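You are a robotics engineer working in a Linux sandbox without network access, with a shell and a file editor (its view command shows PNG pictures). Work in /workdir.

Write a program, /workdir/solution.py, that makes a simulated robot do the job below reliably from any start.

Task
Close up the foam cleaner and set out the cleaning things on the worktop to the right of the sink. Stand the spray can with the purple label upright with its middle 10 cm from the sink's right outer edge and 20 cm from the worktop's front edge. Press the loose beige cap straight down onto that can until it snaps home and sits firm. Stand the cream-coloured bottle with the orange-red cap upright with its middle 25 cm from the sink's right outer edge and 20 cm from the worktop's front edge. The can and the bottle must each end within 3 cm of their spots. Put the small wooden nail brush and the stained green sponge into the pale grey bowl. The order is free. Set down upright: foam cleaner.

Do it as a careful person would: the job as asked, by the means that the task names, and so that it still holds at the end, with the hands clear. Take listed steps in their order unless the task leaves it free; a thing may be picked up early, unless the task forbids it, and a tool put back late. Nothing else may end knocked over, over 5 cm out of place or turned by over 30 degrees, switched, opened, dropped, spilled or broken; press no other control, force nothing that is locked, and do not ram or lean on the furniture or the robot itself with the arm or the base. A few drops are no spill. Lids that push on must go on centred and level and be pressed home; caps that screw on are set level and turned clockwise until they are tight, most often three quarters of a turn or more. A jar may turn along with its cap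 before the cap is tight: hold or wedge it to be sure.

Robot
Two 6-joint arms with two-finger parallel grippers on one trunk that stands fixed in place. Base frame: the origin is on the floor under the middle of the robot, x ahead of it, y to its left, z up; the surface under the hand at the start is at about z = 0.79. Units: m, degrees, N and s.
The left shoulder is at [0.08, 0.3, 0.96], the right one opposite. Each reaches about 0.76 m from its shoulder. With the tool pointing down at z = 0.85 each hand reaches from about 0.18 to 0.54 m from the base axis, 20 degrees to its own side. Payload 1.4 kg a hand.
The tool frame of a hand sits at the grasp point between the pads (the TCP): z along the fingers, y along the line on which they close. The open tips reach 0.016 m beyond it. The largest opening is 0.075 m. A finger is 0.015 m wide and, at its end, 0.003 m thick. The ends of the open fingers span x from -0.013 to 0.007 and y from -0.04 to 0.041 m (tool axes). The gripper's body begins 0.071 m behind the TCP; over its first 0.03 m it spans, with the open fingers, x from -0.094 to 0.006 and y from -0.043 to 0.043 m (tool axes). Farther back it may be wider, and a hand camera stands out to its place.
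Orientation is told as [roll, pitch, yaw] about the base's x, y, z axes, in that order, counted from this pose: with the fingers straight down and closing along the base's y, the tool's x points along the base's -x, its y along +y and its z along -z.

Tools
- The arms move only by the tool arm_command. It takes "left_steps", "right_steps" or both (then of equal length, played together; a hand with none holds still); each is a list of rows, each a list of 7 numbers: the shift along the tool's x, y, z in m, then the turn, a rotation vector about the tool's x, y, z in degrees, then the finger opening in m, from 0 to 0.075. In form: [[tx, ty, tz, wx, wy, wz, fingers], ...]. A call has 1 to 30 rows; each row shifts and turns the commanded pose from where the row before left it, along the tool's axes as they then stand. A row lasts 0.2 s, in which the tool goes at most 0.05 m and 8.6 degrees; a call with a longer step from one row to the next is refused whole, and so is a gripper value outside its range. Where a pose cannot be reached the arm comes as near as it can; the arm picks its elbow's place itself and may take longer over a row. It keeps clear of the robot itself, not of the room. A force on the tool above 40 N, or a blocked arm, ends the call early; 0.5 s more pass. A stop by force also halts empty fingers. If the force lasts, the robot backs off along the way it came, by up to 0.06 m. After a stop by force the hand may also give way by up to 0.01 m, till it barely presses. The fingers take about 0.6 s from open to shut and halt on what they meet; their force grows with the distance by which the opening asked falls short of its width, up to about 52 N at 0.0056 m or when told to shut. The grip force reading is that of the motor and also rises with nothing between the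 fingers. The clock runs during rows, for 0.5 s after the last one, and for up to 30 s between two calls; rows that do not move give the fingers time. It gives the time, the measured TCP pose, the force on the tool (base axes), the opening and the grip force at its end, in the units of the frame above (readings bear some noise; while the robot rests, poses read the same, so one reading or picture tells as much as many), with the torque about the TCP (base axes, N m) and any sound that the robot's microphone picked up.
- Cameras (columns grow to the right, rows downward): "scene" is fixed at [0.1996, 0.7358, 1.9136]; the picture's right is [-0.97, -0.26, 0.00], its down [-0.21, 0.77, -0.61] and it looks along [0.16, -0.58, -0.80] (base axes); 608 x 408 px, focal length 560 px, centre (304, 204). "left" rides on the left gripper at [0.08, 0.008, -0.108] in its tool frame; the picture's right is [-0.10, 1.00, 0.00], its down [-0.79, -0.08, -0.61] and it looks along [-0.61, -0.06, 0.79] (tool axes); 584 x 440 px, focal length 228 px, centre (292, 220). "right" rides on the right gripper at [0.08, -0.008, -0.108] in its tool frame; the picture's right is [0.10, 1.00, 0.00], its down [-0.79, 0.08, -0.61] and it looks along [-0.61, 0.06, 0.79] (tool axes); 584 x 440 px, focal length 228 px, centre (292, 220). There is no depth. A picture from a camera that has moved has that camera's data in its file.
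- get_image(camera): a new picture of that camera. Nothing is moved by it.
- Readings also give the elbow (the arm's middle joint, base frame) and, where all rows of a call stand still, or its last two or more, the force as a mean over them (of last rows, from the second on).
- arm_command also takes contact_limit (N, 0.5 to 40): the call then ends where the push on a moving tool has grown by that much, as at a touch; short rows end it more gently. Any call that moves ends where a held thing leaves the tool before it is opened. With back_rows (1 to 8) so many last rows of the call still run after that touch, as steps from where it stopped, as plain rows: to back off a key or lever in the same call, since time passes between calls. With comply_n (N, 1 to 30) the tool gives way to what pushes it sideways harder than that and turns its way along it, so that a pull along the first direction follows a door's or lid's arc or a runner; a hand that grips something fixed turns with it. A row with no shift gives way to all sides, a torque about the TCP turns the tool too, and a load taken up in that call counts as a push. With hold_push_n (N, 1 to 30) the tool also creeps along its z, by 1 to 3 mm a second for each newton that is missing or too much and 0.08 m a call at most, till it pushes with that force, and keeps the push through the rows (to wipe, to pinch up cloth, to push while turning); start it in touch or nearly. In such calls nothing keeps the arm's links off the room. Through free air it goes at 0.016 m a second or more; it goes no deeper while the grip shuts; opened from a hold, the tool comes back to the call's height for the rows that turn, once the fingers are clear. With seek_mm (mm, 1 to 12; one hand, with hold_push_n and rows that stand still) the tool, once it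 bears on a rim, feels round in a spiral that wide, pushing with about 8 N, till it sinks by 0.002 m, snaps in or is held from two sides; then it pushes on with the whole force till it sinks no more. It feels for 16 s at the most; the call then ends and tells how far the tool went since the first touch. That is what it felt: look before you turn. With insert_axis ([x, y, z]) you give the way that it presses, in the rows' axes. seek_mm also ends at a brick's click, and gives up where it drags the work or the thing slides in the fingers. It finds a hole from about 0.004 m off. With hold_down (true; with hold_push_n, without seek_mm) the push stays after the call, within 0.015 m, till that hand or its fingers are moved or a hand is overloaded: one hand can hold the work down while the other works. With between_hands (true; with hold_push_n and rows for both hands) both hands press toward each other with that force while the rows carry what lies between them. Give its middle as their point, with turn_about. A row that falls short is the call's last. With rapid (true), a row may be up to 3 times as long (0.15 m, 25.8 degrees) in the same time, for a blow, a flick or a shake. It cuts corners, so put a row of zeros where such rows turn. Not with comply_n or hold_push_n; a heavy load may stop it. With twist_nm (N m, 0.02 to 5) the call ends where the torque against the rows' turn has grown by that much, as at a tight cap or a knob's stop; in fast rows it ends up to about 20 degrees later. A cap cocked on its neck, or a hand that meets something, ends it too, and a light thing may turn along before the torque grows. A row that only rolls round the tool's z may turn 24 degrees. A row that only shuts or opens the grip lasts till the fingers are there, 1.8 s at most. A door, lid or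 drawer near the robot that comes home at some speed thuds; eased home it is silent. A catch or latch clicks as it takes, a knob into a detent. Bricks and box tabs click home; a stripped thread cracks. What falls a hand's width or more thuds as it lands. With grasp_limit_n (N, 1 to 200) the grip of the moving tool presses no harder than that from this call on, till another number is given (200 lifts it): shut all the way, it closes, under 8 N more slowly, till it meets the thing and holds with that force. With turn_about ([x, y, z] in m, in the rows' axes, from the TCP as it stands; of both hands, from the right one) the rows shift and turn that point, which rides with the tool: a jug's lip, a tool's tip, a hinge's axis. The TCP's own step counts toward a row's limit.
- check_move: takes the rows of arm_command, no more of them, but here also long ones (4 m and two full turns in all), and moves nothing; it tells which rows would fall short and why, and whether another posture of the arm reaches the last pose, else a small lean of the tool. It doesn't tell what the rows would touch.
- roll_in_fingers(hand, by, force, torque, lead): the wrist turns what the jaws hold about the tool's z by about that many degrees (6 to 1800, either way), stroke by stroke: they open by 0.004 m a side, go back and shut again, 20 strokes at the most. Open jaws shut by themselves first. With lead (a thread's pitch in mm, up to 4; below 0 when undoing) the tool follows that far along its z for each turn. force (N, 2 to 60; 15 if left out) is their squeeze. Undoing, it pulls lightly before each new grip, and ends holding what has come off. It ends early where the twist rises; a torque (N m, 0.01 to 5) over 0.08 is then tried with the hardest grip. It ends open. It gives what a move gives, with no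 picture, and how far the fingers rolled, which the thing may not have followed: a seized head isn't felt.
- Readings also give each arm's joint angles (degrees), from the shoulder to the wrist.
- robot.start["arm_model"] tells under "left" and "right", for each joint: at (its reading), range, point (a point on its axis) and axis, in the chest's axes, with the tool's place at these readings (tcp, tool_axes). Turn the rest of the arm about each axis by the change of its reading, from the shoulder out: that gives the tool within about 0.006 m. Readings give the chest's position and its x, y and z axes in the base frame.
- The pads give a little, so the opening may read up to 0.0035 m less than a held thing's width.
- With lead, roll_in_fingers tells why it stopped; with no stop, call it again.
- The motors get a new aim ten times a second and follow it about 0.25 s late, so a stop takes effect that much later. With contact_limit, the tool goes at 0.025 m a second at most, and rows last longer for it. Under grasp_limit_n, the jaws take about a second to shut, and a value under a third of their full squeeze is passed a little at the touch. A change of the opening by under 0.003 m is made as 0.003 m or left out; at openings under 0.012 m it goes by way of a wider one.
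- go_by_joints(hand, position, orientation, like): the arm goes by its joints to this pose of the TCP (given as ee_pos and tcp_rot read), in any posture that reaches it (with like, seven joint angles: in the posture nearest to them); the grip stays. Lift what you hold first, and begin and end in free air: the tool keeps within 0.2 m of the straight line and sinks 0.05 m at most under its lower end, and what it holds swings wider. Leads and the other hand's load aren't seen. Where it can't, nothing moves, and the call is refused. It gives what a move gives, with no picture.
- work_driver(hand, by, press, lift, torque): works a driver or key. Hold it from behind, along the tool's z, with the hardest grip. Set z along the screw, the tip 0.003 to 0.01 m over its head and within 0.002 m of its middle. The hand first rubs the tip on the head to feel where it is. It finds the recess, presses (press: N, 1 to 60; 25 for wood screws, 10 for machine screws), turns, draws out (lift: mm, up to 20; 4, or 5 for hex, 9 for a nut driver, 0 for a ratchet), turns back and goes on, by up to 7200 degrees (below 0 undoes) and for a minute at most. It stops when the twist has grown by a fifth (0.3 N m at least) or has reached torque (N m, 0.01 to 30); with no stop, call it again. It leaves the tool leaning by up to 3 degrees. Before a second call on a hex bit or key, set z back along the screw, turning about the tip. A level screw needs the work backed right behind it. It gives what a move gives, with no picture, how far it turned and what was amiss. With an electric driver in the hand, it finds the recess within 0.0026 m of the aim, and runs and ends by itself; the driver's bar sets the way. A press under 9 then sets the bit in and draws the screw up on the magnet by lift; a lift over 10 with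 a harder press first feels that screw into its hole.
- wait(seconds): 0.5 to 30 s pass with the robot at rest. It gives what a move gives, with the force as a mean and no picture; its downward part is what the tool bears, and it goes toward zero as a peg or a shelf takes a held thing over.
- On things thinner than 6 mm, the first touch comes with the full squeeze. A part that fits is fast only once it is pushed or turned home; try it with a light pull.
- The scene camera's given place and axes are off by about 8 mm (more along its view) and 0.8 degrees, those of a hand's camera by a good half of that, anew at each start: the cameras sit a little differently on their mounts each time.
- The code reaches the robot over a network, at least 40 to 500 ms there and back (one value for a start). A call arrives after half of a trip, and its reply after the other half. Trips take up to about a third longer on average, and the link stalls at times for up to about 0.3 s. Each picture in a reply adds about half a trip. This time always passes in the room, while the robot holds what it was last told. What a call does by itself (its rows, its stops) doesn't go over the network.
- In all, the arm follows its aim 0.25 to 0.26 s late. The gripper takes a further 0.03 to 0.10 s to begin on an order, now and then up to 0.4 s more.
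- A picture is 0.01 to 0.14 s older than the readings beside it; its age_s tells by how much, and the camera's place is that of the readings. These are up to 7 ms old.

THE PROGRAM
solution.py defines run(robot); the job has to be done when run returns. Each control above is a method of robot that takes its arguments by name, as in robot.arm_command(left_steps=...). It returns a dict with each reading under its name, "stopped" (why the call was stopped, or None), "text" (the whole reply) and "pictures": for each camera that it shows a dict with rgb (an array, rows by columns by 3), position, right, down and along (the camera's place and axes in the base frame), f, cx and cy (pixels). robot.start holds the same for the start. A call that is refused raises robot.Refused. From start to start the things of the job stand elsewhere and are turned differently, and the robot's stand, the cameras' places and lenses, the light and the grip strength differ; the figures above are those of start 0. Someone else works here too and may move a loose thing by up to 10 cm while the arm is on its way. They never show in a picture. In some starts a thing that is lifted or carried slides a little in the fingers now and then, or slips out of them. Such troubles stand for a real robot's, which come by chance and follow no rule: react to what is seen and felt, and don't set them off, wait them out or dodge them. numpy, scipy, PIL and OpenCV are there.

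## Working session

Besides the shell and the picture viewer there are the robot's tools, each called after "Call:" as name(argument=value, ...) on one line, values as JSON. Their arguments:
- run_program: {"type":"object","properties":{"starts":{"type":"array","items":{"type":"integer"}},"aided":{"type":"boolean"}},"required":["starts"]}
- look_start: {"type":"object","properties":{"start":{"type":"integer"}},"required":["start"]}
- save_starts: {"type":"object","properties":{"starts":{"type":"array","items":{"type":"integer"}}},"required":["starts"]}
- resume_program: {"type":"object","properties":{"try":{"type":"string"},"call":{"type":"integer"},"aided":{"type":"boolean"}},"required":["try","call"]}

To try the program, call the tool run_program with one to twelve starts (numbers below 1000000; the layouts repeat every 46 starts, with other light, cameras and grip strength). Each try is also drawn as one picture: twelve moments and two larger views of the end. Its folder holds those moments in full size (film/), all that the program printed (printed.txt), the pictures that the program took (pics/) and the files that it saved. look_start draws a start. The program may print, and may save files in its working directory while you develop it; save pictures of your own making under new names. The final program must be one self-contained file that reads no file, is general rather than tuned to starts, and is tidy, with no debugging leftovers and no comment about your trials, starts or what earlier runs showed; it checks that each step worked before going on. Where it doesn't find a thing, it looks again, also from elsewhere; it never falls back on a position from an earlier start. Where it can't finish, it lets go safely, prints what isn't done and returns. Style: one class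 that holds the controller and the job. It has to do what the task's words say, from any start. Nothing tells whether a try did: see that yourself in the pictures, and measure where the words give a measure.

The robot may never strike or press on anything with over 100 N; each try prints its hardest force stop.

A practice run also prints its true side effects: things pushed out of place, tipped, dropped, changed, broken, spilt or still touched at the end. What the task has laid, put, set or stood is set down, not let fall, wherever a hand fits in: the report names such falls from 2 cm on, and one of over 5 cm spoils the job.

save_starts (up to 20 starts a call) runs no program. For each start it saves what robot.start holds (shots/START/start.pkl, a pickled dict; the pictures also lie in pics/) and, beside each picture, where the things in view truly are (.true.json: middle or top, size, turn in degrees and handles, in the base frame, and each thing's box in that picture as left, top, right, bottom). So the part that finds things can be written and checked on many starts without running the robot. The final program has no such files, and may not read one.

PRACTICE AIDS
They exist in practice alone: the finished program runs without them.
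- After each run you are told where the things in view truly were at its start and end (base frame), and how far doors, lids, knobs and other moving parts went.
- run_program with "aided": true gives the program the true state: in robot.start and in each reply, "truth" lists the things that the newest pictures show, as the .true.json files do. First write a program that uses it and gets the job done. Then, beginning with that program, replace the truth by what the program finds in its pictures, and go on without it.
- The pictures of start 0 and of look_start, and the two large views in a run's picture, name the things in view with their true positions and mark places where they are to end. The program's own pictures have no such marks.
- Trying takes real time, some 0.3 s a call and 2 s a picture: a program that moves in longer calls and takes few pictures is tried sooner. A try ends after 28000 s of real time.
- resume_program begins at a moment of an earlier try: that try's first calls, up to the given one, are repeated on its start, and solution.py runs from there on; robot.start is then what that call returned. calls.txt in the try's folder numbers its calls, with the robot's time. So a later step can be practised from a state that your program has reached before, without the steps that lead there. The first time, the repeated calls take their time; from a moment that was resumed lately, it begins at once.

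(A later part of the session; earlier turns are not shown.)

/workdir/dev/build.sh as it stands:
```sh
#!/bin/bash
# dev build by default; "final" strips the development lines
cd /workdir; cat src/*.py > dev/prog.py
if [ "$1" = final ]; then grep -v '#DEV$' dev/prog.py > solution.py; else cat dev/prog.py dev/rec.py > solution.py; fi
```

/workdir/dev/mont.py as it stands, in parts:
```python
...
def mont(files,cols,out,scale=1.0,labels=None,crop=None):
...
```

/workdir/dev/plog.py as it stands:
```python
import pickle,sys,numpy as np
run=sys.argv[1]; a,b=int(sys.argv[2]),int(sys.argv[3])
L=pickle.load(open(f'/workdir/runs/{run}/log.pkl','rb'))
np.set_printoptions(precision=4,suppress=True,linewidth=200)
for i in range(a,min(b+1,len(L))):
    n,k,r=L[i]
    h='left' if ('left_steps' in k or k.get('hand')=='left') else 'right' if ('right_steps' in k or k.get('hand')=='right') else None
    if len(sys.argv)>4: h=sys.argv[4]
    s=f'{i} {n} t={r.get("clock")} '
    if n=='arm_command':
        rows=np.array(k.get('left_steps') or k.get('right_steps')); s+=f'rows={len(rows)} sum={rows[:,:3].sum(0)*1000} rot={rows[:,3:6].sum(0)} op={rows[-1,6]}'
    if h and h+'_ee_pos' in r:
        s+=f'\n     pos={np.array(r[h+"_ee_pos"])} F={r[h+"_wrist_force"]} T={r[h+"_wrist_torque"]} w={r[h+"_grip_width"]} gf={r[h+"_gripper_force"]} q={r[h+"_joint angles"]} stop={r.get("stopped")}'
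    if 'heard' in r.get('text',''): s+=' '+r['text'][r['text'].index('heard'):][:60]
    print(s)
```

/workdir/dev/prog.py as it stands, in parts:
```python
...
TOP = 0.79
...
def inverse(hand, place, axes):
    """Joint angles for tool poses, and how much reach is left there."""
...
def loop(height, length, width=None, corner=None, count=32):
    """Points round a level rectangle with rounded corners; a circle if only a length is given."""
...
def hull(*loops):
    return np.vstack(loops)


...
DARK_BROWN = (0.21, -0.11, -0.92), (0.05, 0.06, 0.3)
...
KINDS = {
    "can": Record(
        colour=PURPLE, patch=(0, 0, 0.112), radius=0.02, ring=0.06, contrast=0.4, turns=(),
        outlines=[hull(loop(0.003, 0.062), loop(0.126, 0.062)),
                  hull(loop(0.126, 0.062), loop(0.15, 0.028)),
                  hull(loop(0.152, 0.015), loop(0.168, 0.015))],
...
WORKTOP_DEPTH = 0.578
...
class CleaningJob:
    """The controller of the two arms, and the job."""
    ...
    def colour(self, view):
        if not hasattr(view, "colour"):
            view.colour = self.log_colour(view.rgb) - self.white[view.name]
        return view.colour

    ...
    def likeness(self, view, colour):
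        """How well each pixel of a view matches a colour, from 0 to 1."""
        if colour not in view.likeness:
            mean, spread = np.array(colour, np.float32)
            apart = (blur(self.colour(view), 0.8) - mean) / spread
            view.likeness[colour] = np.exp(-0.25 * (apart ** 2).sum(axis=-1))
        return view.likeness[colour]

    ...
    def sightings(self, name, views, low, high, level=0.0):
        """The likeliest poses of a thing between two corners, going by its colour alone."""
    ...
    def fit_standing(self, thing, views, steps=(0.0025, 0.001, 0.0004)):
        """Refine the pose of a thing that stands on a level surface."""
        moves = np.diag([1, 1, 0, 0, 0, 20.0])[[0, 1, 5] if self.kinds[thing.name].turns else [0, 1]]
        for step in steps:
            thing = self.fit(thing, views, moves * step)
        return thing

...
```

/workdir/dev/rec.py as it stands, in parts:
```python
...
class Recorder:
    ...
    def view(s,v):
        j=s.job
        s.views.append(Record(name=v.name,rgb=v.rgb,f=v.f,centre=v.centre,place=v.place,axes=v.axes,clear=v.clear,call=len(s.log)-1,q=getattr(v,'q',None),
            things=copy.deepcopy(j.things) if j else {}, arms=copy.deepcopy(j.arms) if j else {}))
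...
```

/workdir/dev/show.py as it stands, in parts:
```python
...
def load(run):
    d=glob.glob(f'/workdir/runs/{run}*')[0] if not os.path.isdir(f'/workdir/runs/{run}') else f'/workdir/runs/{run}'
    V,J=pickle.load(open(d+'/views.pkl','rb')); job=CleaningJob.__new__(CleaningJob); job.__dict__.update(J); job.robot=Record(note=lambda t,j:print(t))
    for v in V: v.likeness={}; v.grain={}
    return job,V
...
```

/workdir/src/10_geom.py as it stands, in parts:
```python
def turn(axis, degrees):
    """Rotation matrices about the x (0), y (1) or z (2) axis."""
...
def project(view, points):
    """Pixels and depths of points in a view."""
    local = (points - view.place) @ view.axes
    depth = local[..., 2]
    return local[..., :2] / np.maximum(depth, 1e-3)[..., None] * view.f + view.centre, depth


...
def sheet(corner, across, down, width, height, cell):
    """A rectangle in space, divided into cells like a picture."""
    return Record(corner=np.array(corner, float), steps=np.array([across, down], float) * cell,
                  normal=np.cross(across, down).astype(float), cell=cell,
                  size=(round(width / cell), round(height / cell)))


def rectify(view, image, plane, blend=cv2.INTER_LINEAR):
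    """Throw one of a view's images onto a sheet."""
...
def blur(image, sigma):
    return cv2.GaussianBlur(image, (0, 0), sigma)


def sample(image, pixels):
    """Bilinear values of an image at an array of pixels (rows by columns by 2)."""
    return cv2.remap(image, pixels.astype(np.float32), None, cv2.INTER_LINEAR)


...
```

Call:
resume_program(try="012_start57", call=155)

```text
start 57: the program ran to its end; ended at 282 s after 16 calls; force stops 1, the hardest at 40 N; side effects: cream cleaner/cap is still touched; picture: runs/013_start57/film.png
truly, at the start (base frame, m): foam cleaner can middle [0.568, -0.061, 0.865], turned -56.0 degrees; sink-side worktop top [0.44, -0.11, 0.79], turned -90.0 degrees; cream cleaner bottle middle [0.737, -0.011, 0.911], turned -98.0 degrees; nail brush middle [0.396, -0.499, 0.807], turned 174.0 degrees; cleaning bowl middle [0.438, -0.384, 0.824], turned 87.0 degrees; old scouring sponge middle [0.35, -0.2, 0.808]; used sediment cartridge middle [0.456, 0.3, 0.729], turned -89.0 degrees; used granular carbon cartridge middle [0.488, 0.245, 0.726], turned -90.0 degrees; used sediment cartridge middle [0.464, 0.157, 0.727], turned -90.0 degrees; used carbon block cartridge middle [0.527, 0.185, 0.725], turned -80.0 degrees; dish cloth middle [0.598, 0.411, 0.745], its own corners [[0.54, 0.448, 0.755], [0.653, 0.445, 0.754], [0.654, 0.4, 0.657], [0.542, 0.392, 0.657]], 25% lying open; foam can cap middle [0.35, -0.03, 0.813], turned -90.0 degrees; foam can button middle [0.568, -0.061, 0.951], slid to -0.0 (shut 0.0, open 0.003); chopstick middle [0.65, -0.125, 0.905], turned -90.0 degrees; chopstick middle [0.664, -0.126, 0.905], turned -90.0 degrees; mixer lever middle [0.716, 0.362, 0.876], turned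 to 0.0 degrees (shut 0.0, open 28.0)
truly, at the end (base frame, m): foam cleaner can middle [0.468, -0.04, 0.865], turned -55.0 degrees; cream cleaner bottle middle [0.722, -0.006, 0.913], turned -103.0 degrees; nail brush middle [0.438, -0.394, 0.826], turned 171.0 degrees; cleaning bowl middle [0.439, -0.385, 0.824], turned 87.0 degrees; old scouring sponge middle [0.441, -0.369, 0.859]; dish soap bottle cap middle [0.793, 0.015, 1.036], turned -96.0 degrees; dish soap bottle middle [0.793, 0.015, 0.916], turned -96.0 degrees; chopstick holder middle [0.674, -0.099, 0.865], turned -94.0 degrees; drinking tap lever middle [0.751, 0.093, 0.829], turned to 90.0 degrees (shut 0.0, open 90.0); foam can cap middle [0.468, -0.04, 0.944], turned -89.0 degrees; mixer lever middle [0.716, 0.362, 0.876], turned to 0.0 degrees (shut 0.0, open 28.0); pre-filter head middle [0.77, -0.41, 1.087], turned -90.0 degrees; used carbon block cartridge middle [0.527, 0.185, 0.725], turned -80.0 degrees; pre-filter housing middle [0.77, -0.41, 0.928], turned -90.0 degrees; used sediment cartridge middle [0.464, 0.157, 0.727], turned -90.0 degrees; mixer heat knob middle [0.715, 0.396, 0.846], turned to -0.0 degrees (shut 0.0, open 96.0)
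truly, parts that move: foam can button slides from 0 (shut) to 3 (open) mm: -0 at the start, -0 to -0 on the way, -0 at the end; mixer lever turns from 0 (shut) to 28 (open) degrees: 0 at the start, 0 to 0 on the way, 0 at the end; top drawer slides from 0 (shut) to 400 (open) mm: 0 at the start, 0 to 0 on the way, 0 at the end; middle drawer slides from 0 (shut) to 400 (open) mm: 0 at the start, 0 to 0 on the way, 0 at the end; drinking tap lever turns from 0 (shut) to 90 (open) degrees: 90 at the start, 90 to 90 on the way, 90 at the end; mixer heat knob turns from 0 (shut) to 96 (open) degrees: -0 at the start, -0 to -0 on the way, -0 at the end
same 2 sum 1.10 253.0 [0.7108, -0.0168, 1.0618] [1.0, -0.6, -0.1] 0.0306 stopped in row 2 (left hand): the arm was blocked; the comma
n8 to1.1 8 sum 1.10 255.7 [0.7095, -0.0158, 1.0637] [2.2, -0.9, -1.8] 0.0306 stopped in row 8 (left hand): the arm was blocked; the comma
n8 1.0 + n4 8 sum 1.00 257.9 [0.7097, -0.0164, 1.1226] [-6.6, 3.0, -8.1] 0.0306 
n8 1.0 + n4 4 sum 1.10 259.2 [0.7093, -0.016, 1.1332] [7.2, -3.2, -2.5] 0.0306 
 back 8 sum 0.00 261.4 [0.7132, -0.0177, 1.0637] [0.7, -0.2, -1.3] 0.0306 
n8 1.0 + n2 again 8 sum 1.00 263.5 [0.7119, -0.0165, 1.1295] [-4.6, 2.0, -4.9] 0.0306 
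n8 1.0 + n2 again 2 sum 1.10 264.5 [0.7108, -0.0167, 1.1362] [-11.2, 5.0, -8.1] 0.0306 
 back 8 sum 0.00 266.7 [0.7165, -0.0196, 1.0641] [4.9, -2.4, 0.0] 0.0306 
n8 1.0 +n1 8 sum 1.00 268.8 [0.7152, -0.0182, 1.1281] [-10.7, 4.3, -8.1] 0.0306 
n8 1.0 +n1 1 sum 1.10 269.8 [0.7145, -0.0177, 1.1304] [-16.0, 7.2, -9.9] 0.0306 
 back 8 sum 0.00 271.9 [0.7201, -0.0216, 1.0645] [-1.1, 1.2, -2.7] 0.0306 
1.1 still 8 sum 1.10 274.1 [0.7164, -0.0197, 1.1426] [-13.3, 6.7, -9.0] 0.0306 
1.1 still 3 sum 1.10 275.2 [0.7163, -0.0197, 1.1429] [-10.2, 5.6, -7.4] 0.0306 
 back 8 sum 0.00 278.0 [0.724, -0.0241, 1.0628] [1.6, -0.3, -0.7] 0.0306 stopped in row 8 (left hand): the arm was blocked; the comma
1.1 small 8 sum 1.10 280.7 [0.727, -0.0243, 1.0683] [-11.7, 4.7, -8.8] 0.0306 stopped in row 8 (left hand): the arm was blocked; the comma
1.0 small 8 sum 1.00 281.9 [0.7265, -0.0252, 1.0663] [-0.4, 1.1, -0.9] 0.0306 stopped in row 4 (left hand): the force on the tool passed i
```

```bash
cd /workdir
cat > solution.py <<'EOF'
import numpy as np
from scipy.spatial.transform import Rotation as R
D=np.diag([-1.,1,-1])
np.set_printoptions(precision=1,suppress=True,linewidth=200)
def run(robot):
    u=np.array([-0.0927,0.00074,0.0054,-0.045,-10.73,0.82])
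    def show(tag,r):
        a=R.from_euler('xyz',r['left_tcp_rot'],degrees=True).as_matrix()@D
        print(tag,r['clock'],np.array(r['left_ee_pos'])*1000,'pitch %.1f'%np.degrees(np.arcsin(-a[2,2])),r['left_wrist_force'],r['left_wrist_torque'],np.array(r['left_joint angles'])[[1,3,4]],(r.get('stopped') or '')[10:50])
    def go(tag,shares):
        r=robot.arm_command(left_steps=[[*(u*s),0.0] for s in shares]); show(tag,r); return r['stopped']
    ease=lambda n,t: np.diff((1-np.cos(np.linspace(0,np.pi,n+1)))/2)*t
    show('start',robot.start)
    for k in range(3): show('wait',robot.wait(seconds=3))
    go('still',[0,0,0])
    go('+.02',[.01,.01]); go('+.02',[.01,.01]);go('+.02',[.01,.01]);go('+.02',[.01,.01]);go('+.02',[.01,.01])
    show('wait',robot.wait(seconds=3))
    go('+.1',ease(6,.1))
    show('wait',robot.wait(seconds=3))
    go('+.1',ease(6,.1))
    show('wait',robot.wait(seconds=3))
EOF
```

```text
(no output)
```

Call:
resume_program(try="012_start57", call=155)

```text
start 57: the program ran to its end; ended at 283 s after 14 calls; force stops 0; side effects: cream cleaner/cap is still touched; picture: runs/014_start57/film.png
truly, at the start (base frame, m): foam cleaner can middle [0.568, -0.061, 0.865], turned -56.0 degrees; sink-side worktop top [0.44, -0.11, 0.79], turned -90.0 degrees; cream cleaner bottle middle [0.737, -0.011, 0.911], turned -98.0 degrees; nail brush middle [0.396, -0.499, 0.807], turned 174.0 degrees; cleaning bowl middle [0.438, -0.384, 0.824], turned 87.0 degrees; old scouring sponge middle [0.35, -0.2, 0.808]; used sediment cartridge middle [0.456, 0.3, 0.729], turned -89.0 degrees; used granular carbon cartridge middle [0.488, 0.245, 0.726], turned -90.0 degrees; used sediment cartridge middle [0.464, 0.157, 0.727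], turned -90.0 degrees; used carbon block cartridge middle [0.527, 0.185, 0.725], turned -80.0 degrees; dish cloth middle [0.598, 0.411, 0.745], its own corners [[0.54, 0.448, 0.755], [0.653, 0.445, 0.754], [0.654, 0.4, 0.657], [0.542, 0.392, 0.657]], 25% lying open; foam can cap middle [0.35, -0.03, 0.813], turned -90.0 degrees; foam can button middle [0.568, -0.061, 0.951], slid to -0.0 (shut 0.0, open 0.003); chopstick middle [0.65, -0.125, 0.905], turned -90.0 degrees; chopstick middle [0.664, -0.126, 0.905], turned -90.0 degrees; mixer lever middle [0.716, 0.362, 0.876], turned to 0.0 degrees (shut 0.0, open 28.0)
truly, at the end (base frame, m): foam cleaner can middle [0.468, -0.04, 0.865], turned -55.0 degrees; cream cleaner bottle middle [0.726, -0.009, 0.913], turned -102.0 degrees; nail brush middle [0.438, -0.394, 0.826], turned 171.0 degrees; cleaning bowl middle [0.439, -0.385, 0.824], turned 87.0 degrees; old scouring sponge middle [0.441, -0.369, 0.859]; cream cleaner bottle cap middle [0.732, -0.014, 1.027], turned -102.0 degrees; dish soap bottle cap middle [0.793, 0.015, 1.036], turned -96.0 degrees; dish soap bottle middle [0.793, 0.015, 0.916], turned -96.0 degrees; chopstick middle [0.691, -0.127, 0.904], turned -90.0 degrees; chopstick middle [0.678, -0.127, 0.904], turned -90.0 degrees; chopstick middle [0.664, -0.126, 0.905], turned -90.0 degrees; chopstick middle [0.65, -0.125, 0.905], turned -90.0 degrees; chopstick holder middle [0.674, -0.099, 0.865], turned -94.0 degrees; drinking tap lever middle [0.751, 0.093, 0.829], turned to 90.0 degrees (shut 0.0, open 90.0); mixer lever middle [0.716, 0.362, 0.876], turned to 0.0 degrees (shut 0.0, open 28.0); pre-filter head middle [0.77, -0.41, 1.087], turned -90.0 degrees
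truly, parts that move: foam can button slides from 0 (shut) to 3 (open) mm: -0 at the start, -0 to -0 on the way, -0 at the end; mixer lever turns from 0 (shut) to 28 (open) degrees: 0 at the start, 0 to 0 on the way, 0 at the end; drinking tap lever turns from 0 (shut) to 90 (open) degrees: 90 at the start, 90 to 90 on the way, 90 at the end
start 251.6 [ 710.7  -17.4 1070.2] pitch -3.2 [-5.3, 2.4, -4.6] [0.01, 0.08, -0.04] [ 52.9  55.2 -21.3] 
wait 255.1 [ 710.7  -17.3 1071. ] pitch -3.3 [-1.5, 0.8, -5.2] [-0.04, -0.02, 0.03] [ 52.9  55.1 -21.3] 
wait 258.7 [ 710.7  -17.4 1071.4] pitch -3.4 [-1.9, 1.9, -7.3] [-0.01, -0.01, -0.02] [ 52.8  55.1 -21.3] 
wait 262.2 [ 710.9  -17.6 1071.7] pitch -3.4 [-2.1, 1.7, -4.6] [-0.01, -0.03, -0.02] [ 52.8  55.  -21.3] 
still 263.4 [ 710.9  -17.6 1071.8] pitch -3.4 [-1.6, 1.0, -5.2] [-0.03, -0.02, 0.01] [ 52.8  55.  -21.3] 
+.02 264.4 [ 710.8  -17.8 1074.8] pitch -3.7 [-4.2, 1.8, -6.1] [-0.02, 0.01, 0.03] [ 52.8  54.8 -21.2] 
+.02 265.3 [ 710.7  -18.  1078.4] pitch -4.0 [-5.2, 2.6, -5.3] [-0.02, -0.02, -0.01] [ 52.7  54.4 -21.1] 
+.02 266.3 [ 711.   -17.6 1083.2] pitch -4.5 [-6.0, 3.3, -5.3] [-0.04, -0.06, -0.03] [ 52.7  53.8 -20.9] 
+.02 267.2 [ 711.1  -17.7 1083.7] pitch -4.5 [-7.3, 4.3, -5.8] [0.02, -0.06, 0.0] [ 52.6  53.8 -20.9] 
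+.02 268.2 [ 711.3  -17.7 1084.7] pitch -4.7 [-2.6, 1.9, -5.4] [-0.02, 0.01, -0.01] [ 52.6  53.7 -21. ] 
wait 271.7 [ 711.4  -17.7 1084.9] pitch -4.7 [-3.1, 0.9, -4.6] [-0.04, 0.03, -0.02] [ 52.7  53.7 -21. ] 
+.1 273.5 [ 711.   -18.1 1087.4] pitch -5.1 [0.0, -0.1, -5.8] [0.0, 0.07, -0.02] [ 52.6  53.5 -21.3] 
wait 277.1 [ 711.   -18.1 1087.7] pitch -5.2 [1.2, 0.5, -4.8] [0.0, 0.03, -0.03] [ 52.6  53.5 -21.3] 
+.1 279.3 [ 710.3  -17.5 1062.4] pitch -0.6 [0.8, 0.6, -0.4] [0.04, 0.04, -0.02] [ 53.2  53.9 -17.7]  row 6 (left hand): the arm was blocked;
wait 282.9 [ 710.3  -17.6 1062.4] pitch -0.7 [1.6, -1.8, -0.6] [0.05, 0.15, 0.01] [ 53.2  53.9 -17.8]
```

```bash
cd /workdir; bash dev/build.sh; cat > dev/t_gap.py <<'EOF'
import pickle,sys,glob,numpy as np
sys.path.insert(0,'/workdir/dev')
from prog import inverse
from scipy.spatial.transform import Rotation as R
np.set_printoptions(precision=1,suppress=True,linewidth=200)
D=np.diag([-1.,1,-1])
def pose(r,h): return np.array(r[h+'_ee_pos']),R.from_euler('xyz',r[h+'_tcp_rot'],degrees=True).as_matrix()@D
for run in sorted(glob.glob('/workdir/runs/'+sys.argv[1])):
    try: L=pickle.load(open(run+'/log.pkl','rb'))
    except Exception: continue
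    cmd={h:pose(L[0][2],h) for h in('left','right')}; out=[]; last=L[0][2]
    for i,(n,k,r) in enumerate(L):
        if n=='go_by_joints':
            cmd[k['hand']]=(np.array(k['position']),R.from_euler('xyz',k['orientation'],degrees=True).as_matrix()@D)
        if n!='arm_command': continue
        h='left' if 'left_steps' in k else 'right'
        p,a=cmd[h]; p0=p
        for row in k[h+'_steps']:
            p=p+a@row[:3]; a=a@R.from_rotvec(row[3:6],degrees=True).as_matrix()
        cmd[h]=(p,a); m=pose(last,h); e=pose(r,h)
        if len(k[h+'_steps'])<=8 and np.linalg.norm(p-m[0])>0.078 and np.linalg.norm(e[0]-m[0])<0.02:
            q=inverse(h,p,a)[0]
            print(run[-7:],i,'n',len(k[h+'_steps']),'step %.0f gap %.0f..%.0f'%(np.linalg.norm(p-p0)*1000,np.linalg.norm(p-m[0])*1000,np.linalg.norm(p-e[0])*1000),(q-inverse(h,*m)[0])[1:4],(q-inverse(h,*e)[0])[1:4],'w',r[h+'_grip_width'],(r['stopped'] or '')[20:60])
        if r['stopped']: cmd[h]=pose(r,h)
        last=r
EOF
python3 dev/t_gap.py '012_*'
```

```text
start48 147 n 8 step 81 gap 92..83 [-3.4 -5.  -2. ] [-3.2 -2.6 -5.2] w 0.0306 
start48 148 n 2 step 7 gap 90..86 [-3.4 -2.8 -5.9] [-3.2 -2.7 -5.9] w 0.0306 
start48 149 n 2 step 7 gap 93..86 [-3.4 -2.9 -6.5] [-3.2 -2.4 -6.2] w 0.0306 
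start50 134 n 6 step 22 gap 80..78 [5.7 3.5 6.9] [5.6 3.5 6.7] w 0.0002 
start50 152 n 8 step 88 gap 80..67 [-2.8 -4.3 -2.5] [-2.4 -1.6 -6. ] w 0.0304 
start51 165 n 8 step 86 gap 82..77 [-3.  -4.2 -2.7] [-3.3 -1.9 -5.5] w 0.0304 
start51 166 n 2 step 8 gap 85..80 [-3.6 -2.  -6.2] [-3.2 -2.2 -5.6] w 0.0302 
start51 167 n 2 step 7 gap 87..83 [-3.7 -2.4 -5.6] [-3.6 -2.  -5.8] w 0.0302 
start51 168 n 2 step 4 gap 87..81 [-4.  -1.8 -6.1] [-3.4 -1.8 -6.1] w 0.0302 
start54 161 n 8 step 82 gap 92..81 [-3.  -5.6 -1.8] [-2.7 -3.  -5.1] w 0.0308 
start54 162 n 2 step 7 gap 88..81 [-3.  -3.2 -5.8] [-2.9 -2.4 -6.1] w 0.0308 
start54 163 n 2 step 8 gap 89..85 [-3.1 -2.6 -6.8] [-2.9 -2.7 -6.3] w 0.0308 
start56 129 n 6 step 20 gap 78..77 [5.2 4.8 5. ] [5.3 4.5 5.2] w 0.0 
start56 150 n 8 step 79 gap 80..76 [-0.3 -8.9 -0.3] [-2.9 -1.8 -5.8] w 0.0308 
start56 151 n 2 step 9 gap 85..74 [-3.2 -2.  -6.6] [-3.5 -0.2 -6.7] w 0.0308 
start56 152 n 2 step 7 gap 81..81 [-3.7 -0.4 -7.4] [-2.6 -3.3 -5. ] w 0.0308 
start56 173 n 2 step 13 gap 81..78 [-1.9 -4.6 -4.3] [-2.2 -3.5 -4.8] w 0.0308 
start56 174 n 2 step 10 gap 89..79 [-2.7 -3.9 -4.9] [-3.8 -0.2 -6.9] w 0.0308 
start57 138 n 6 step 21 gap 80..78 [5.1 4.8 5.9] [4.9 4.8 5.6] w 0.0 
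start57 155 n 8 step 93 gap 85..75 [-2.8 -4.5 -2.7] [-2.2 -2.6 -6. ] w 0.0306 
start57 156 n 2 step 9 gap 84..92 [-2.5 -2.8 -6.8] [-2.9 -2.6 -8. ] w 0.0306 ft hand): the arm was blocked; the comma
start58 178 n 2 step 6 gap 79..76 [-3.2 -2.2 -6.4] [-3.1 -2.1 -5.8] w 0.0305 
start59 133 n 6 step 22 gap 85..83 [6.  3.6 7.5] [6.  3.3 7.5] w 0.0 
start59 152 n 8 step 91 gap 84..71 [-3.  -4.3 -2.5] [-2.6 -1.9 -5.6] w 0.0304 
start59 154 n 2 step 5 gap 81..79 [-3.  -2.  -6.6] [-3.  -1.8 -6.5] w 0.0304 
start59 155 n 2 step 5 gap 83..81 [-3.4 -1.5 -6.8] [-3.4 -1.5 -6.5] w 0.0304 
start61 185 n 2 step 6 gap 83..80 [-3.  -1.8 -7.6] [-2.9 -1.8 -6.8] w 0.0304 
start62 142 n 6 step 22 gap 87..85 [6.3 3.6 7.5] [6.2 3.6 7.1] w 0.0 
start62 159 n 2 step 9 gap 79..74 [-2.9 -1.7 -7.1] [-2.9 -1.5 -6.5] w 0.0304 
```

```bash
cd /workdir
grep -E "search|GONE|grip |travel|TROUBLE|gripped|release" runs/012_start61/notes.txt | cut -c1-130 | sed -n 1,70p; ls runs/012_start61/film
```

```text
21|10 search can [660.2 -20.6 790. ] -162.38 0.44 0.92 1.47
21|10 search bottle [732. -64. 790.] -100.25 0.38 0.97 1.40
21|10 search holder [ 730.6 -722.8  790. ] -117.27 0.19 0.28 0.58
21|10 search bowl [ 585. -441.  790.] 119.57 0.39 0.90 1.57
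21|10 search brush [ 416. -389.  790.] 106.43 0.50 0.97 1.60
21|10 search sponge [ 346. -253.  790.] -171.28 0.56 0.99 1.73
21|10 search cap [346. -83. 790.] 76.13 0.36 0.96 1.66
22|11 GONE can 0.32 0.00 0.75
23|12 travel left [ 210.  520. 1030.] room [123.1  44.3  50.4]
24|12 travel right [563.9 -56.6 983. ] room [125.3  79.   79. ]
26|13 search can [659. -21. 790.] -141.46 0.38 0.94 1.32
26|13 grip brush right 0.70 16 [60.   0.   0.   6.  57.8]
26|13 travel right [ 404.7 -350.6  885.3] room [77.8 51.2 51.2]
39|16 gripped brush 35.60 22.90
41|17 travel right [ 575.5 -451.3  912. ] room [39.5 23.7 36.9]
54|18 release brush [ 580.  -449.8  811.1] 0.62
59|20 GONE can 0.31 0.00 0.75
60|21 travel right [575.3 -80.7 983. ] room [36.2 36.2 78.9]
62|22 search can [658. -21. 790.] 48.58 0.37 0.94 1.31
62|22 grip sponge right 1.02 16 [60.  0.  0.  3. 43.]
62|22 travel right [ 306.5 -259.1  882.3] room [78.4 45.  45. ]
72|25 gripped sponge 43.70 6.20
74|26 travel right [ 593.7 -430.8  908. ] room [42.  21.6 25. ]
85|27 release sponge [ 595.  -432.   841.1] 0.60
90|29 GONE can 0.32 0.00 0.75
91|30 travel right [574.3 -80.8 983. ] room [45.8 45.8 79. ]
93|31 search can [657. -22. 790.] 55.72 0.36 0.93 1.28
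93|31 grip can right 1.09 32 [22.  -8.   0.   2.7 52.2]
93|31 travel right [582.5 -56.7 910. ] room [77.6 43.8 43.8]
102|34 gripped can 61.60 40.20
105|35 travel right [458.4 -96.1 892.4] room [23.1 23.1 32.1]
111|36 release can [464.7 -91.4 789.9] 0.60
115|38 GONE can 0.29 0.01 0.77
116|39 travel right [ 367.7 -129.5  983. ] room [40.3 40.3 60.6]
118|40 search can [461. -90. 790.] -155.44 0.36 0.96 1.29
118|40 grip cap right 1.18 32 [62.   0.   0.   3.1 20.4]
118|40 travel right [310.1 -94.1 889.6] room [60.5 42.8 42.8]
132|43 gripped cap 53.80 10.90
134|44 travel right [ 461.  -90. 1009.] room [24.4 21.1 24.9]
145|46 release cap [462.8 -89.9 921.3] 0.26
149|47 travel right [457.3 -91.9 998.6] room [40.1 14.6 14.6]
160|49 grip bottle right 0.71 16 [ 3.   0.   0.   5.6 54.9]
160|49 travel right [ 656.6  -90.5 1026.2] room [36.8 36.5 36.5]
179|52 gripped bottle 30.40 40.20
186|53 travel right [ 462.1 -243.7 1038.2] room [ 7.8  7.8 39. ]
191|54 release bottle [ 466.6 -244.9  790.9] 0.85
194|55 travel right [ 210. -520. 1030.] room [34.9 34.9 51.6]
00_0s.png
01_22s.png
02_48s.png
03_77s.png
04_104s.png
05_112s.png
06_146s.png
07_154s.png
08_191s.png
09_232s.png
10_273s.png
11_315s.png
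```

```bash
cd /workdir; cat dev/t_search.py dev/offl.py dev/show.py dev/mont.py; ls runs/012_start61/pics | head -30; grep -h "search holder" runs/01[0-2]_*/notes.txt | cut -c1-90
```

```text
from offl import *
for s in map(int,sys.argv[1:]):
    job,V=cal(s); T=truth(s); job.robot=Record(); job.things={}; o='%2d'%s
    for name in ("can", "bottle", "holder", "bowl", "brush", "sponge", "cap"):
        f=job.search(name,V)
        if f is None: o+=' | %s NONE'%name; continue
        job.things[name]=f
        e=(f.place[:2]-job.corner[:2]+T['corner']-T[name][:2])*1000; dy=(heading_of(f.axes[:,0])-T[name][2]+90)%180-90
        o+=' |%.0f %.0f %s s%.2f t%.2f'%(*e,'%.0f'%dy if KINDS[name].turns else '',f.sureness,f.tint)
    print(o,flush=True)
import sys,pickle,json,time,glob,os
sys.path.insert(0,'/workdir/dev')
from prog import *
import prog
from mont import mont
np.set_printoptions(precision=4,suppress=True,linewidth=200)
def truth(s):
    T={}
    for c in ['scene','right','left']:
        for t in json.load(open(f'/workdir/shots/{s%46}/pics/000_{c}.true.json'))['things']: T.setdefault(t['name'],t)
    o={k:np.array([*T[n]['centre'][:2],T[n].get('yaw',9)]) for k,n in dict(can='foam cleaner can',bottle='cream cleaner bottle',brush='nail brush',sponge='old scouring sponge',bowl='cleaning bowl').items()}
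    c=o['sponge'][:2]-[0.08,-0.26]; o['corner']=c; o['cap']=np.r_[c+[.08,-.09],0]; o['holder']=np.r_[c+[.404,-.159],-94]
    return o
def survey(s):
    log=pickle.load(open(f'/workdir/runs/005_start{s}/log.pkl','rb'))
    job=CleaningJob(Record(start=log[0][2],note=lambda t,j:print(t))); V=[]
    for kind,a,r in log:
        if 'left_ee_pos' in r: job.reading=r
        for c,p in r.get('pictures',{}).items():
            if not(c=='scene' and kind=='start'): V.append(job.make_view(c,p))
    return job,V
STARTS=[1,3,5,6,11,14,16,34,35,39,40,42]
def cal(s):
    d,V=pickle.load(open(f'/tmp/cal{s}.pkl','rb'))
    job=CleaningJob.__new__(CleaningJob); job.__dict__.update(d); job.kinds=dict(KINDS); job.robot=Record(note=lambda t,j:print(t))
    return job,V
def draw(im,view,thing,M=None,col=(255,0,0),outlines=None):
    for o in outlines or KINDS[thing.name].outlines:
        px,d=project(view,thing.place+o@thing.axes.T)
        if d.min()<0.02: continue
        if M is not None: px=(px-M[:,2])/M[0,0]
        cv2.polylines(im,[cv2.convexHull((px*16).astype(np.int32))],True,col,1,cv2.LINE_AA,4)
def crop(view,P,size,n=300,things=()):
    px,d=project(view,P); r=size*view.f/d
    M=np.array([[2*r/n,0,px[0]-r],[0,2*r/n,px[1]-r]])
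    im=cv2.warpAffine(view.rgb,M,(n,n),flags=cv2.INTER_CUBIC|cv2.WARP_INVERSE_MAP)
    for t in things: draw(im,view,t,M)
    return im if view.name=='scene' else np.ascontiguousarray(im[::-1,::-1])
def true_things(s,job,V):
    T=truth(s); mk=lambda n,off:Record(name=n,place=np.r_[T[n][:2]+off,TOP],axes=turn(2,T[n][2]))
    off=job.corner-T['corner']+[.004,-.002]
    off=np.mean([job.fit_standing(mk(n,off),V).place[:2]-T[n][:2] for n in ('can','cap','bowl')],axis=0)
    return {n:mk(n,off) for n in KINDS},off
def jac(h,q):
    R,P=forward(h,q); J=[]
    for d in np.eye(6)*.01:
        R2,P2=forward(h,q+d); J.append(pose_gap((P2[4],R2),(P[4],R))/np.radians(.01))
    return np.array(J).T
# show.py RUN cols scale k k k ... : the program's views with its beliefs drawn in (hand views turned upright)
from offl import *
def load(run):
    d=glob.glob(f'/workdir/runs/{run}*')[0] if not os.path.isdir(f'/workdir/runs/{run}') else f'/workdir/runs/{run}'
    V,J=pickle.load(open(d+'/views.pkl','rb')); job=CleaningJob.__new__(CleaningJob); job.__dict__.update(J); job.robot=Record(note=lambda t,j:print(t))
    for v in V: v.likeness={}; v.grain={}
    return job,V
def annotated(V,k,plain=False):
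    v=V[k]; im=v.rgb.copy(); nxt=V[min(k+1,len(V)-1)]
    if not plain:
      held=[a.held.name for a in v.arms.values() if a.held]
      for n,t in v.things.items():
        if n not in held: draw(im,v,t,col=(255,255,0))
      for h,a in v.arms.items():
        if a.held and v.name==h:
            b=nxt.arms[h].held or a.held
            tool=compose((v.place,v.axes),invert(camera_mount(h,a.error))); p,R=compose(tool,(b.place,b.axes))
            draw(im,v,Record(name=a.held.name,place=p,axes=R),col=(255,0,0))
    return im if v.name=='scene' else np.ascontiguousarray(im[::-1,::-1])
if __name__=='__main__':
    job,V=load(sys.argv[1]); ks=sys.argv[4:]
    mont([annotated(V,int(k.rstrip('p')),k.endswith('p')) for k in ks],int(sys.argv[2]),'/tmp/m.png',float(sys.argv[3]),labels=ks)
import sys
from PIL import Image, ImageDraw
def mont(files,cols,out,scale=1.0,labels=None,crop=None):
    ims=[Image.open(f).convert('RGB') if isinstance(f,str) else Image.fromarray(f) for f in files]
    if crop: ims=[i.crop(crop) for i in ims]
    ims=[i.resize((int(i.width*scale),int(i.height*scale)),Image.LANCZOS) for i in ims]
    w=max(i.width for i in ims);h=max(i.height for i in ims)
    rows=(len(ims)+cols-1)//cols
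    M=Image.new('RGB',(w*cols,h*rows))
    for k,i in enumerate(ims):
        d=ImageDraw.Draw(i); d.text((3,3),str(labels[k] if labels else (files[k][-28:] if isinstance(files[k],str) else k)),fill=(255,255,0))
        M.paste(i,((k%cols)*w,(k//cols)*h))
    M.save(out)
if __name__=='__main__':
    mont(sys.argv[4:],int(sys.argv[2]),sys.argv[1],float(sys.argv[3]))
000_left.json
000_left.png
000_right.json
000_right.png
000_scene.json
000_scene.png
002_left.json
002_left.png
004_right.json
004_right.png
007_left.json
007_left.png
009_right.json
009_right.png
010_scene.json
010_scene.png
012_left.json
012_left.png
015_right.json
015_right.png
017_left.json
017_left.png
020_right.json
020_right.png
022_left.json
022_left.png
025_right.json
025_right.png
026_scene.json
026_scene.png
21|10 search holder [ 664.  -100.1  790. ] -95.60 0.39 0.37121636
21|10 search holder [ 674. -146.  790.] -95.18 0.43 0.30014986
22|11 search holder [ 674.4 -146.1  790. ] -94.20 0.44 0.21030685
75|25 search holder [ 675.7 -145.2  790. ] -96.17 0.44 0.24152684
99|32 search holder [ 675.7 -145.   790. ] -95.30 0.45 0.2538647
136|41 search holder [ 674.3 -146.1  790. ] -95.80 0.44 0.15952943
21|10 search holder [664.2 -99.1 790. ] -95.78 0.39 0.37453425
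22|11 search holder [663.9 -99.2 790. ] -94.09 0.42 0.23237734
23|12 search holder [663.1 -97.  790. ] -94.70 0.41 0.19235414
24|13 search holder [ 664.4 -100.   790. ] -94.92 0.42 0.17942816
58|20 search holder [665.3 -99.4 790. ] -94.97 0.42 0.2258274
80|27 search holder [664.4 -99.2 790. ] -93.63 0.43 0.21140422
122|36 search holder [664.5 -99.  790. ] -95.88 0.42 0.22531807
21|10 search holder [622.9  92.3 790. ] -95.52 0.44 0.5527954
22|11 search holder [623.7  93.3 790. ] -93.62 0.50 0.16210496
51|18 search holder [623.6  93.6 790. ] -93.66 0.50 0.13774711
83|25 search holder [623.8  92.8 790. ] -94.54 0.49 0.115115836
106|32 search holder [623.7  92.9 790. ] -94.07 0.50 0.13676998
136|38 search holder [624.   93.7 790. ] -95.08 0.49 0.12910315
165|44 search holder [623.9  92.9 790. ] -94.77 0.50 0.119044006
190|57 search holder [624.3  93.  790. ] -94.22 0.50 0.13898359
21|10 search holder [ 669.5 -198.5  790. ] -94.72 0.45 0.37732968
22|11 search holder [ 690.1 -136.6  790. ] -149.46 0.27 0.34776333
21|10 search holder [ 673.1 -152.9  790. ] -94.85 0.44 0.3789643
21|10 search holder [ 672.5 -145.   790. ] -97.04 0.42 0.49 1.25
21|10 search holder [672.6 -53.7 790. ] -93.56 0.45 0.63 1.38
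21|10 search holder [674.2  47.9 790. ] -93.37 0.44 0.76 1.42
21|10 search holder [ 671.2 -147.7  790. ] -93.78 0.44 0.51 1.30
21|10 search holder [683.6 -95.3 790. ] -95.81 0.42 0.64 1.30
21|10 search holder [ 660.5 -101.   790. ] -93.98 0.41 0.63 1.27
21|10 search holder [631.7   0.4 790. ] -92.78 0.43 0.74 1.38
21|10 search holder [668.3 -49.5 790. ] -95.23 0.44 0.62 1.35
21|10 search holder [623.2  97.  790. ] -93.93 0.44 0.84 1.44
21|10 search holder [ 730.6 -722.8  790. ] -117.27 0.19 0.28 0.58
21|10 search holder [671.9 -52.  790. ] -93.67 0.43 0.68 1.33
```

```bash
cd /workdir/runs/012_start61/pics; python3 - <<'EOF'
import sys; sys.path.insert(0,'/workdir/dev')
from mont import mont
import numpy as np
from PIL import Image
fs=['010_scene.png','009_right.png','015_right.png','020_right.png','017_left.png','025_right.png']
ims=[np.array(Image.open(f).convert('RGB')) for f in fs]
ims=[i if 'scene' in f else np.ascontiguousarray(i[::-1,::-1]) for i,f in zip(ims,fs)]
mont(ims,3,'/tmp/m.png',0.85,labels=fs)
EOF
```

```text
(no output)
```

View /tmp/m.png

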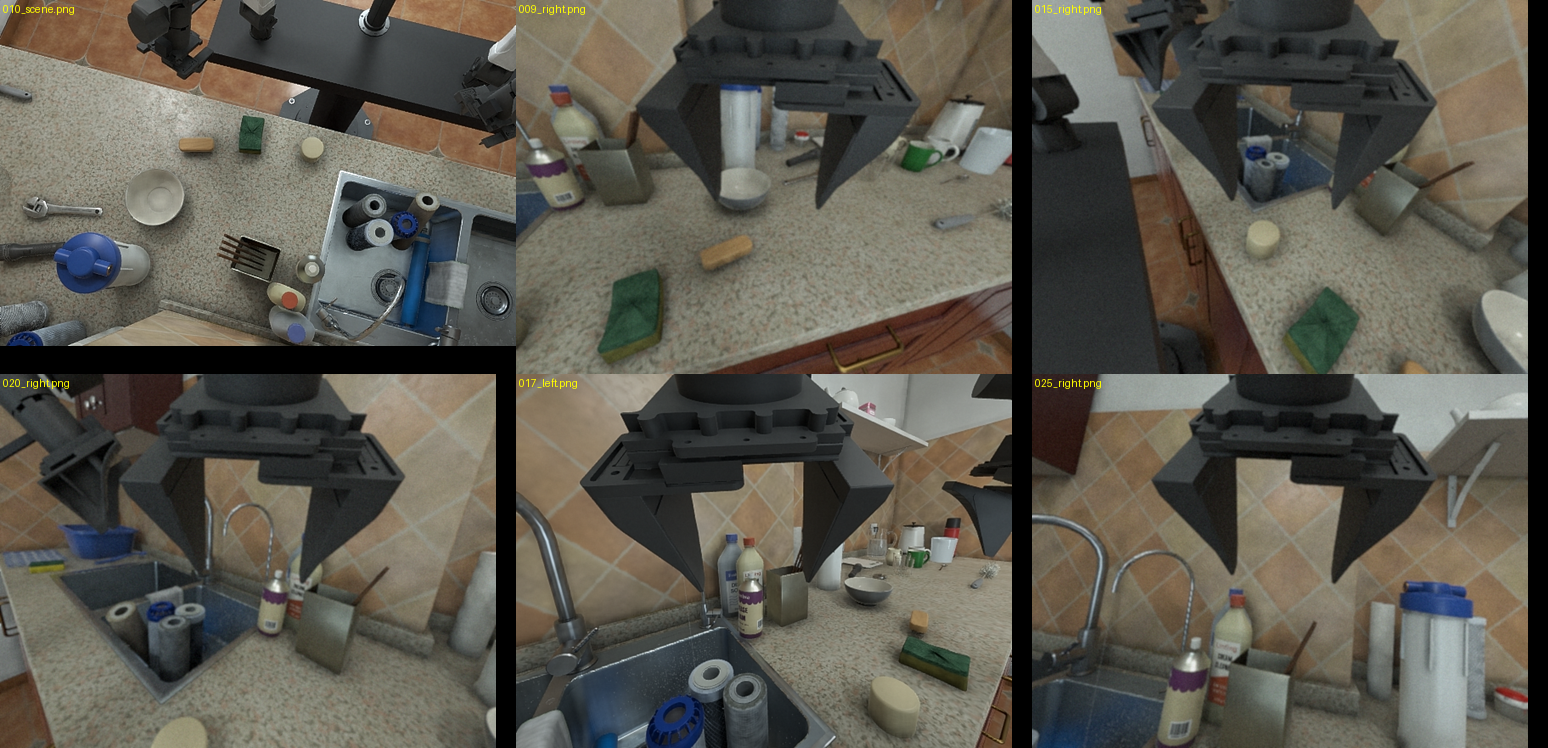

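```bash
cd /workdir/dev; cat > t_holder.py <<'EOF'
from show import *
import gc
for d in sorted(glob.glob('/workdir/runs/01[02]_*')):
    if not os.path.exists(d+'/views.pkl'): continue
    job,V=load(os.path.basename(d)); views=job.map; job.kinds=dict(KINDS); job.robot=Record()
    s=d.split('start')[-1]
    for v in views: v.grain={}; v.likeness={}
    pickle.dump((dict(corner=job.corner,white=job.white,arms=V[11].arms,things=V[11].things),views),open(f'/workdir/dev/maps/{s}.pkl','wb'))
    t=job.fit_standing(Record(name='holder',place=job.corner+[.402,-.158,0],axes=turn(2,-94)),views)
    o=[]
    for v in views:
        pts=t.place+np.array([[0.068+dx,y,0.2+dx*3] for y in np.arange(-.03,.03,.002) for dx in (-.004,0,.004)])@t.axes.T
        px,dp=project(v,pts[None]); ok=sample(v.clear,px)>0
        if ok.sum()>30:
            c=sample(blur(job.colour(v),.8),px)[ok]; k=np.argsort(c[:,2])[:len(c)//3]; o.append(np.median(c[k],axis=0))
    o=np.array(o)
    seeds=list(job.sightings('holder',views,job.corner+[0,-.9,0],job.corner+[WORKTOP_DEPTH,.06,0]))
    dist=[np.linalg.norm(x.place-t.place) for x in seeds]
    print(s,len(views),(t.place-job.corner)[:2],'c %.2f t %.2f'%(t.contrast,t.tint),np.median(o,axis=0).round(2),o.std(axis=0).round(2),len(o),'seed',np.argmin(dist)//12 if dist else None,'%.0f'%(min(dist)*1000),flush=True)
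    del job,V; gc.collect()
EOF
mkdir -p maps; python3 t_holder.py
```

```text
0 13 [ 0.401 -0.159] c 0.40 t 0.54 [ 0.16 -0.05 -0.93] [0.09 0.1  0.15] 8 seed 0 5
1 13 [ 0.407  -0.1605] c 0.43 t 0.46 [ 0.22 -0.11 -0.97] [0.1  0.1  0.12] 10 seed 2 5
11 13 [ 0.4045 -0.158 ] c 0.39 t 0.60 [ 0.17 -0.11 -0.95] [0.1  0.1  0.13] 9 seed 2 10
14 13 [ 0.397 -0.159] c 0.44 t 0.71 [ 0.24 -0.17 -1.17] [0.07 0.08 0.18] 7 seed 1 11
39 13 [ 0.4045 -0.158 ] c 0.46 t 0.66 [ 0.19 -0.07 -0.72] [0.06 0.05 0.15] 6 seed 1 3
6 13 [ 0.402 -0.158] c 0.43 t 0.55 [ 0.2  -0.08 -0.96] [0.09 0.09 0.21] 10 seed 1 12
48 13 [ 0.4028 -0.1588] c 0.42 t 0.46 [ 0.18 -0.06 -0.83] [0.09 0.09 0.16] 8 seed 1 10
50 13 [ 0.402  -0.1605] c 0.45 t 0.63 [ 0.23 -0.12 -1.18] [0.1  0.12 0.13] 9 seed 0 13
51 13 [ 0.402 -0.158] c 0.44 t 0.78 [ 0.25 -0.15 -1.17] [0.02 0.06 0.09] 6 seed 0 10
54 13 [ 0.4016 -0.1572] c 0.43 t 0.52 [ 0.21 -0.11 -0.96] [0.06 0.08 0.13] 10 seed 0 5
56 13 [ 0.407  -0.1605] c 0.42 t 0.62 [ 0.17 -0.09 -0.97] [0.07 0.09 0.14] 9 seed 0 8
57 13 [ 0.402 -0.158] c 0.41 t 0.63 [ 0.2  -0.08 -0.98] [0.1  0.1  0.09] 9 seed 1 7
58 13 [ 0.402 -0.158] c 0.43 t 0.76 [ 0.18 -0.08 -0.99] [0.05 0.06 0.14] 8 seed 0 3
59 13 [ 0.4045 -0.158 ] c 0.44 t 0.64 [ 0.13 -0.01 -0.95] [0.11 0.11 0.2 ] 7 seed 0 3
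60 13 [ 0.3995 -0.1565] c 0.44 t 0.84 [ 0.22 -0.13 -1.07] [0.03 0.04 0.09] 7 seed 0 2
61 13 [ 0.4045 -0.158 ] c 0.45 t 0.43 [ 0.19 -0.09 -0.87] [0.11 0.1  0.17] 9 seed 2 537
62 13 [ 0.4045 -0.1605] c 0.43 t 0.68 [ 0.17 -0.09 -1.05] [0.08 0.08 0.2 ] 8 seed 1 11
```

```bash
cd /workdir/dev; cat >> offl.py <<'EOF'
def mapjob(s):
    d,V=pickle.load(open(f'/workdir/dev/maps/{s}.pkl','rb'))
    job=CleaningJob.__new__(CleaningJob); job.__dict__.update(d); job.kinds=dict(KINDS); job.robot=Record(); job.map=V
    return job,V
MAPS=sorted(int(os.path.basename(f)[:-4]) for f in glob.glob('/workdir/dev/maps/*.pkl'))
EOF
cat > t_h2.py <<'EOF'
from offl import *
A=[]
for s in MAPS:
    job,V=mapjob(s); P=job.corner+[.403,-.158,0]; o=[]
    for v in V:
        pts=P+hull(*(loop(z,.05) for z in (.06,.08,.1)))
        px,dp=project(v,pts[None]); ok=sample(v.clear,px)>0
        if ok.sum()>30:
            c=sample(blur(job.colour(v),.8),px)[ok]; o.append(np.median(c,axis=0)); A.append(c)
    o=np.array(o); print(s,len(o),np.median(o,axis=0).round(3),(1.5*np.median(abs(o-np.median(o,axis=0)),axis=0)).round(3))
A=np.vstack(A); print(np.percentile(A,[10,25,50,75,90],axis=0).round(3))
EOF
python3 t_h2.py
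```

```text
0 9 [ 0.004  0.022 -0.266] [0.031 0.036 0.071]
1 11 [-0.026 -0.028 -0.279] [0.015 0.026 0.126]
6 11 [-0.04   0.016 -0.22 ] [0.03  0.044 0.188]
11 10 [-0.006 -0.004 -0.532] [0.04  0.057 0.142]
14 10 [ 0.001 -0.049 -0.531] [0.028 0.043 0.47 ]
39 11 [-0.022  0.053 -0.126] [0.067 0.04  0.157]
48 11 [-0.013  0.046 -0.285] [0.063 0.061 0.24 ]
50 7 [-0.041 -0.005 -0.398] [0.026 0.019 0.21 ]
51 9 [-0.048  0.022 -0.441] [0.028 0.022 0.101]
54 11 [-0.029  0.051 -0.228] [0.037 0.035 0.158]
56 10 [-0.02   0.001 -0.482] [0.032 0.047 0.137]
57 10 [ 0.009 -0.026 -0.519] [0.027 0.044 0.085]
58 10 [-0.024  0.019 -0.463] [0.02  0.061 0.244]
59 9 [-0.04   0.001 -0.408] [0.017 0.014 0.156]
60 10 [-0.011 -0.033 -0.553] [0.025 0.065 0.508]
61 12 [-0.038  0.002 -0.296] [0.036 0.041 0.15 ]
62 7 [-0.036  0.028 -0.4  ] [0.034 0.045 0.14 ]
[[-0.088 -0.099 -0.741]
 [-0.059 -0.041 -0.574]
 [-0.028  0.006 -0.36 ]
 [ 0.005  0.049 -0.133]
 [ 0.057  0.092  0.099]]
```

```bash
cd /workdir/dev; cat > t_h3.py <<'EOF'
from offl import *
ims=[]
for s in (61,1,11,48):
  job,views=mapjob(s)
  for col in (DARK_BROWN,((0.2,-0.09,-1.0),(0.07,0.08,0.25))):
    low,high=job.corner+[0,-.9,0],job.corner+[WORKTOP_DEPTH,.06,0]
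    plane = sheet([*low[:2], TOP + .2], [1, 0, 0], [0, 1, 0], *(high - low)[:2], 0.003)
    seen = [rectify(view, view.clear.astype(np.float32), plane) for view in views]
    votes = sum(rectify(view, job.likeness(view, col), plane) * weight for view, weight in zip(views, seen)) / (sum(seen) + 0.5)
    im=np.dstack([np.clip(blur(votes,3)*700,0,255).astype(np.uint8)]*3)
    c=((job.corner+[.398,-.226,0]-low)[:2]/.003).astype(int); cv2.circle(im,c.tolist(),16,(255,0,0),1); ims.append(im)
mont(ims,8,'/tmp/m.png',1.0)
EOF
python3 t_h3.py
```

```text
(no output)
```

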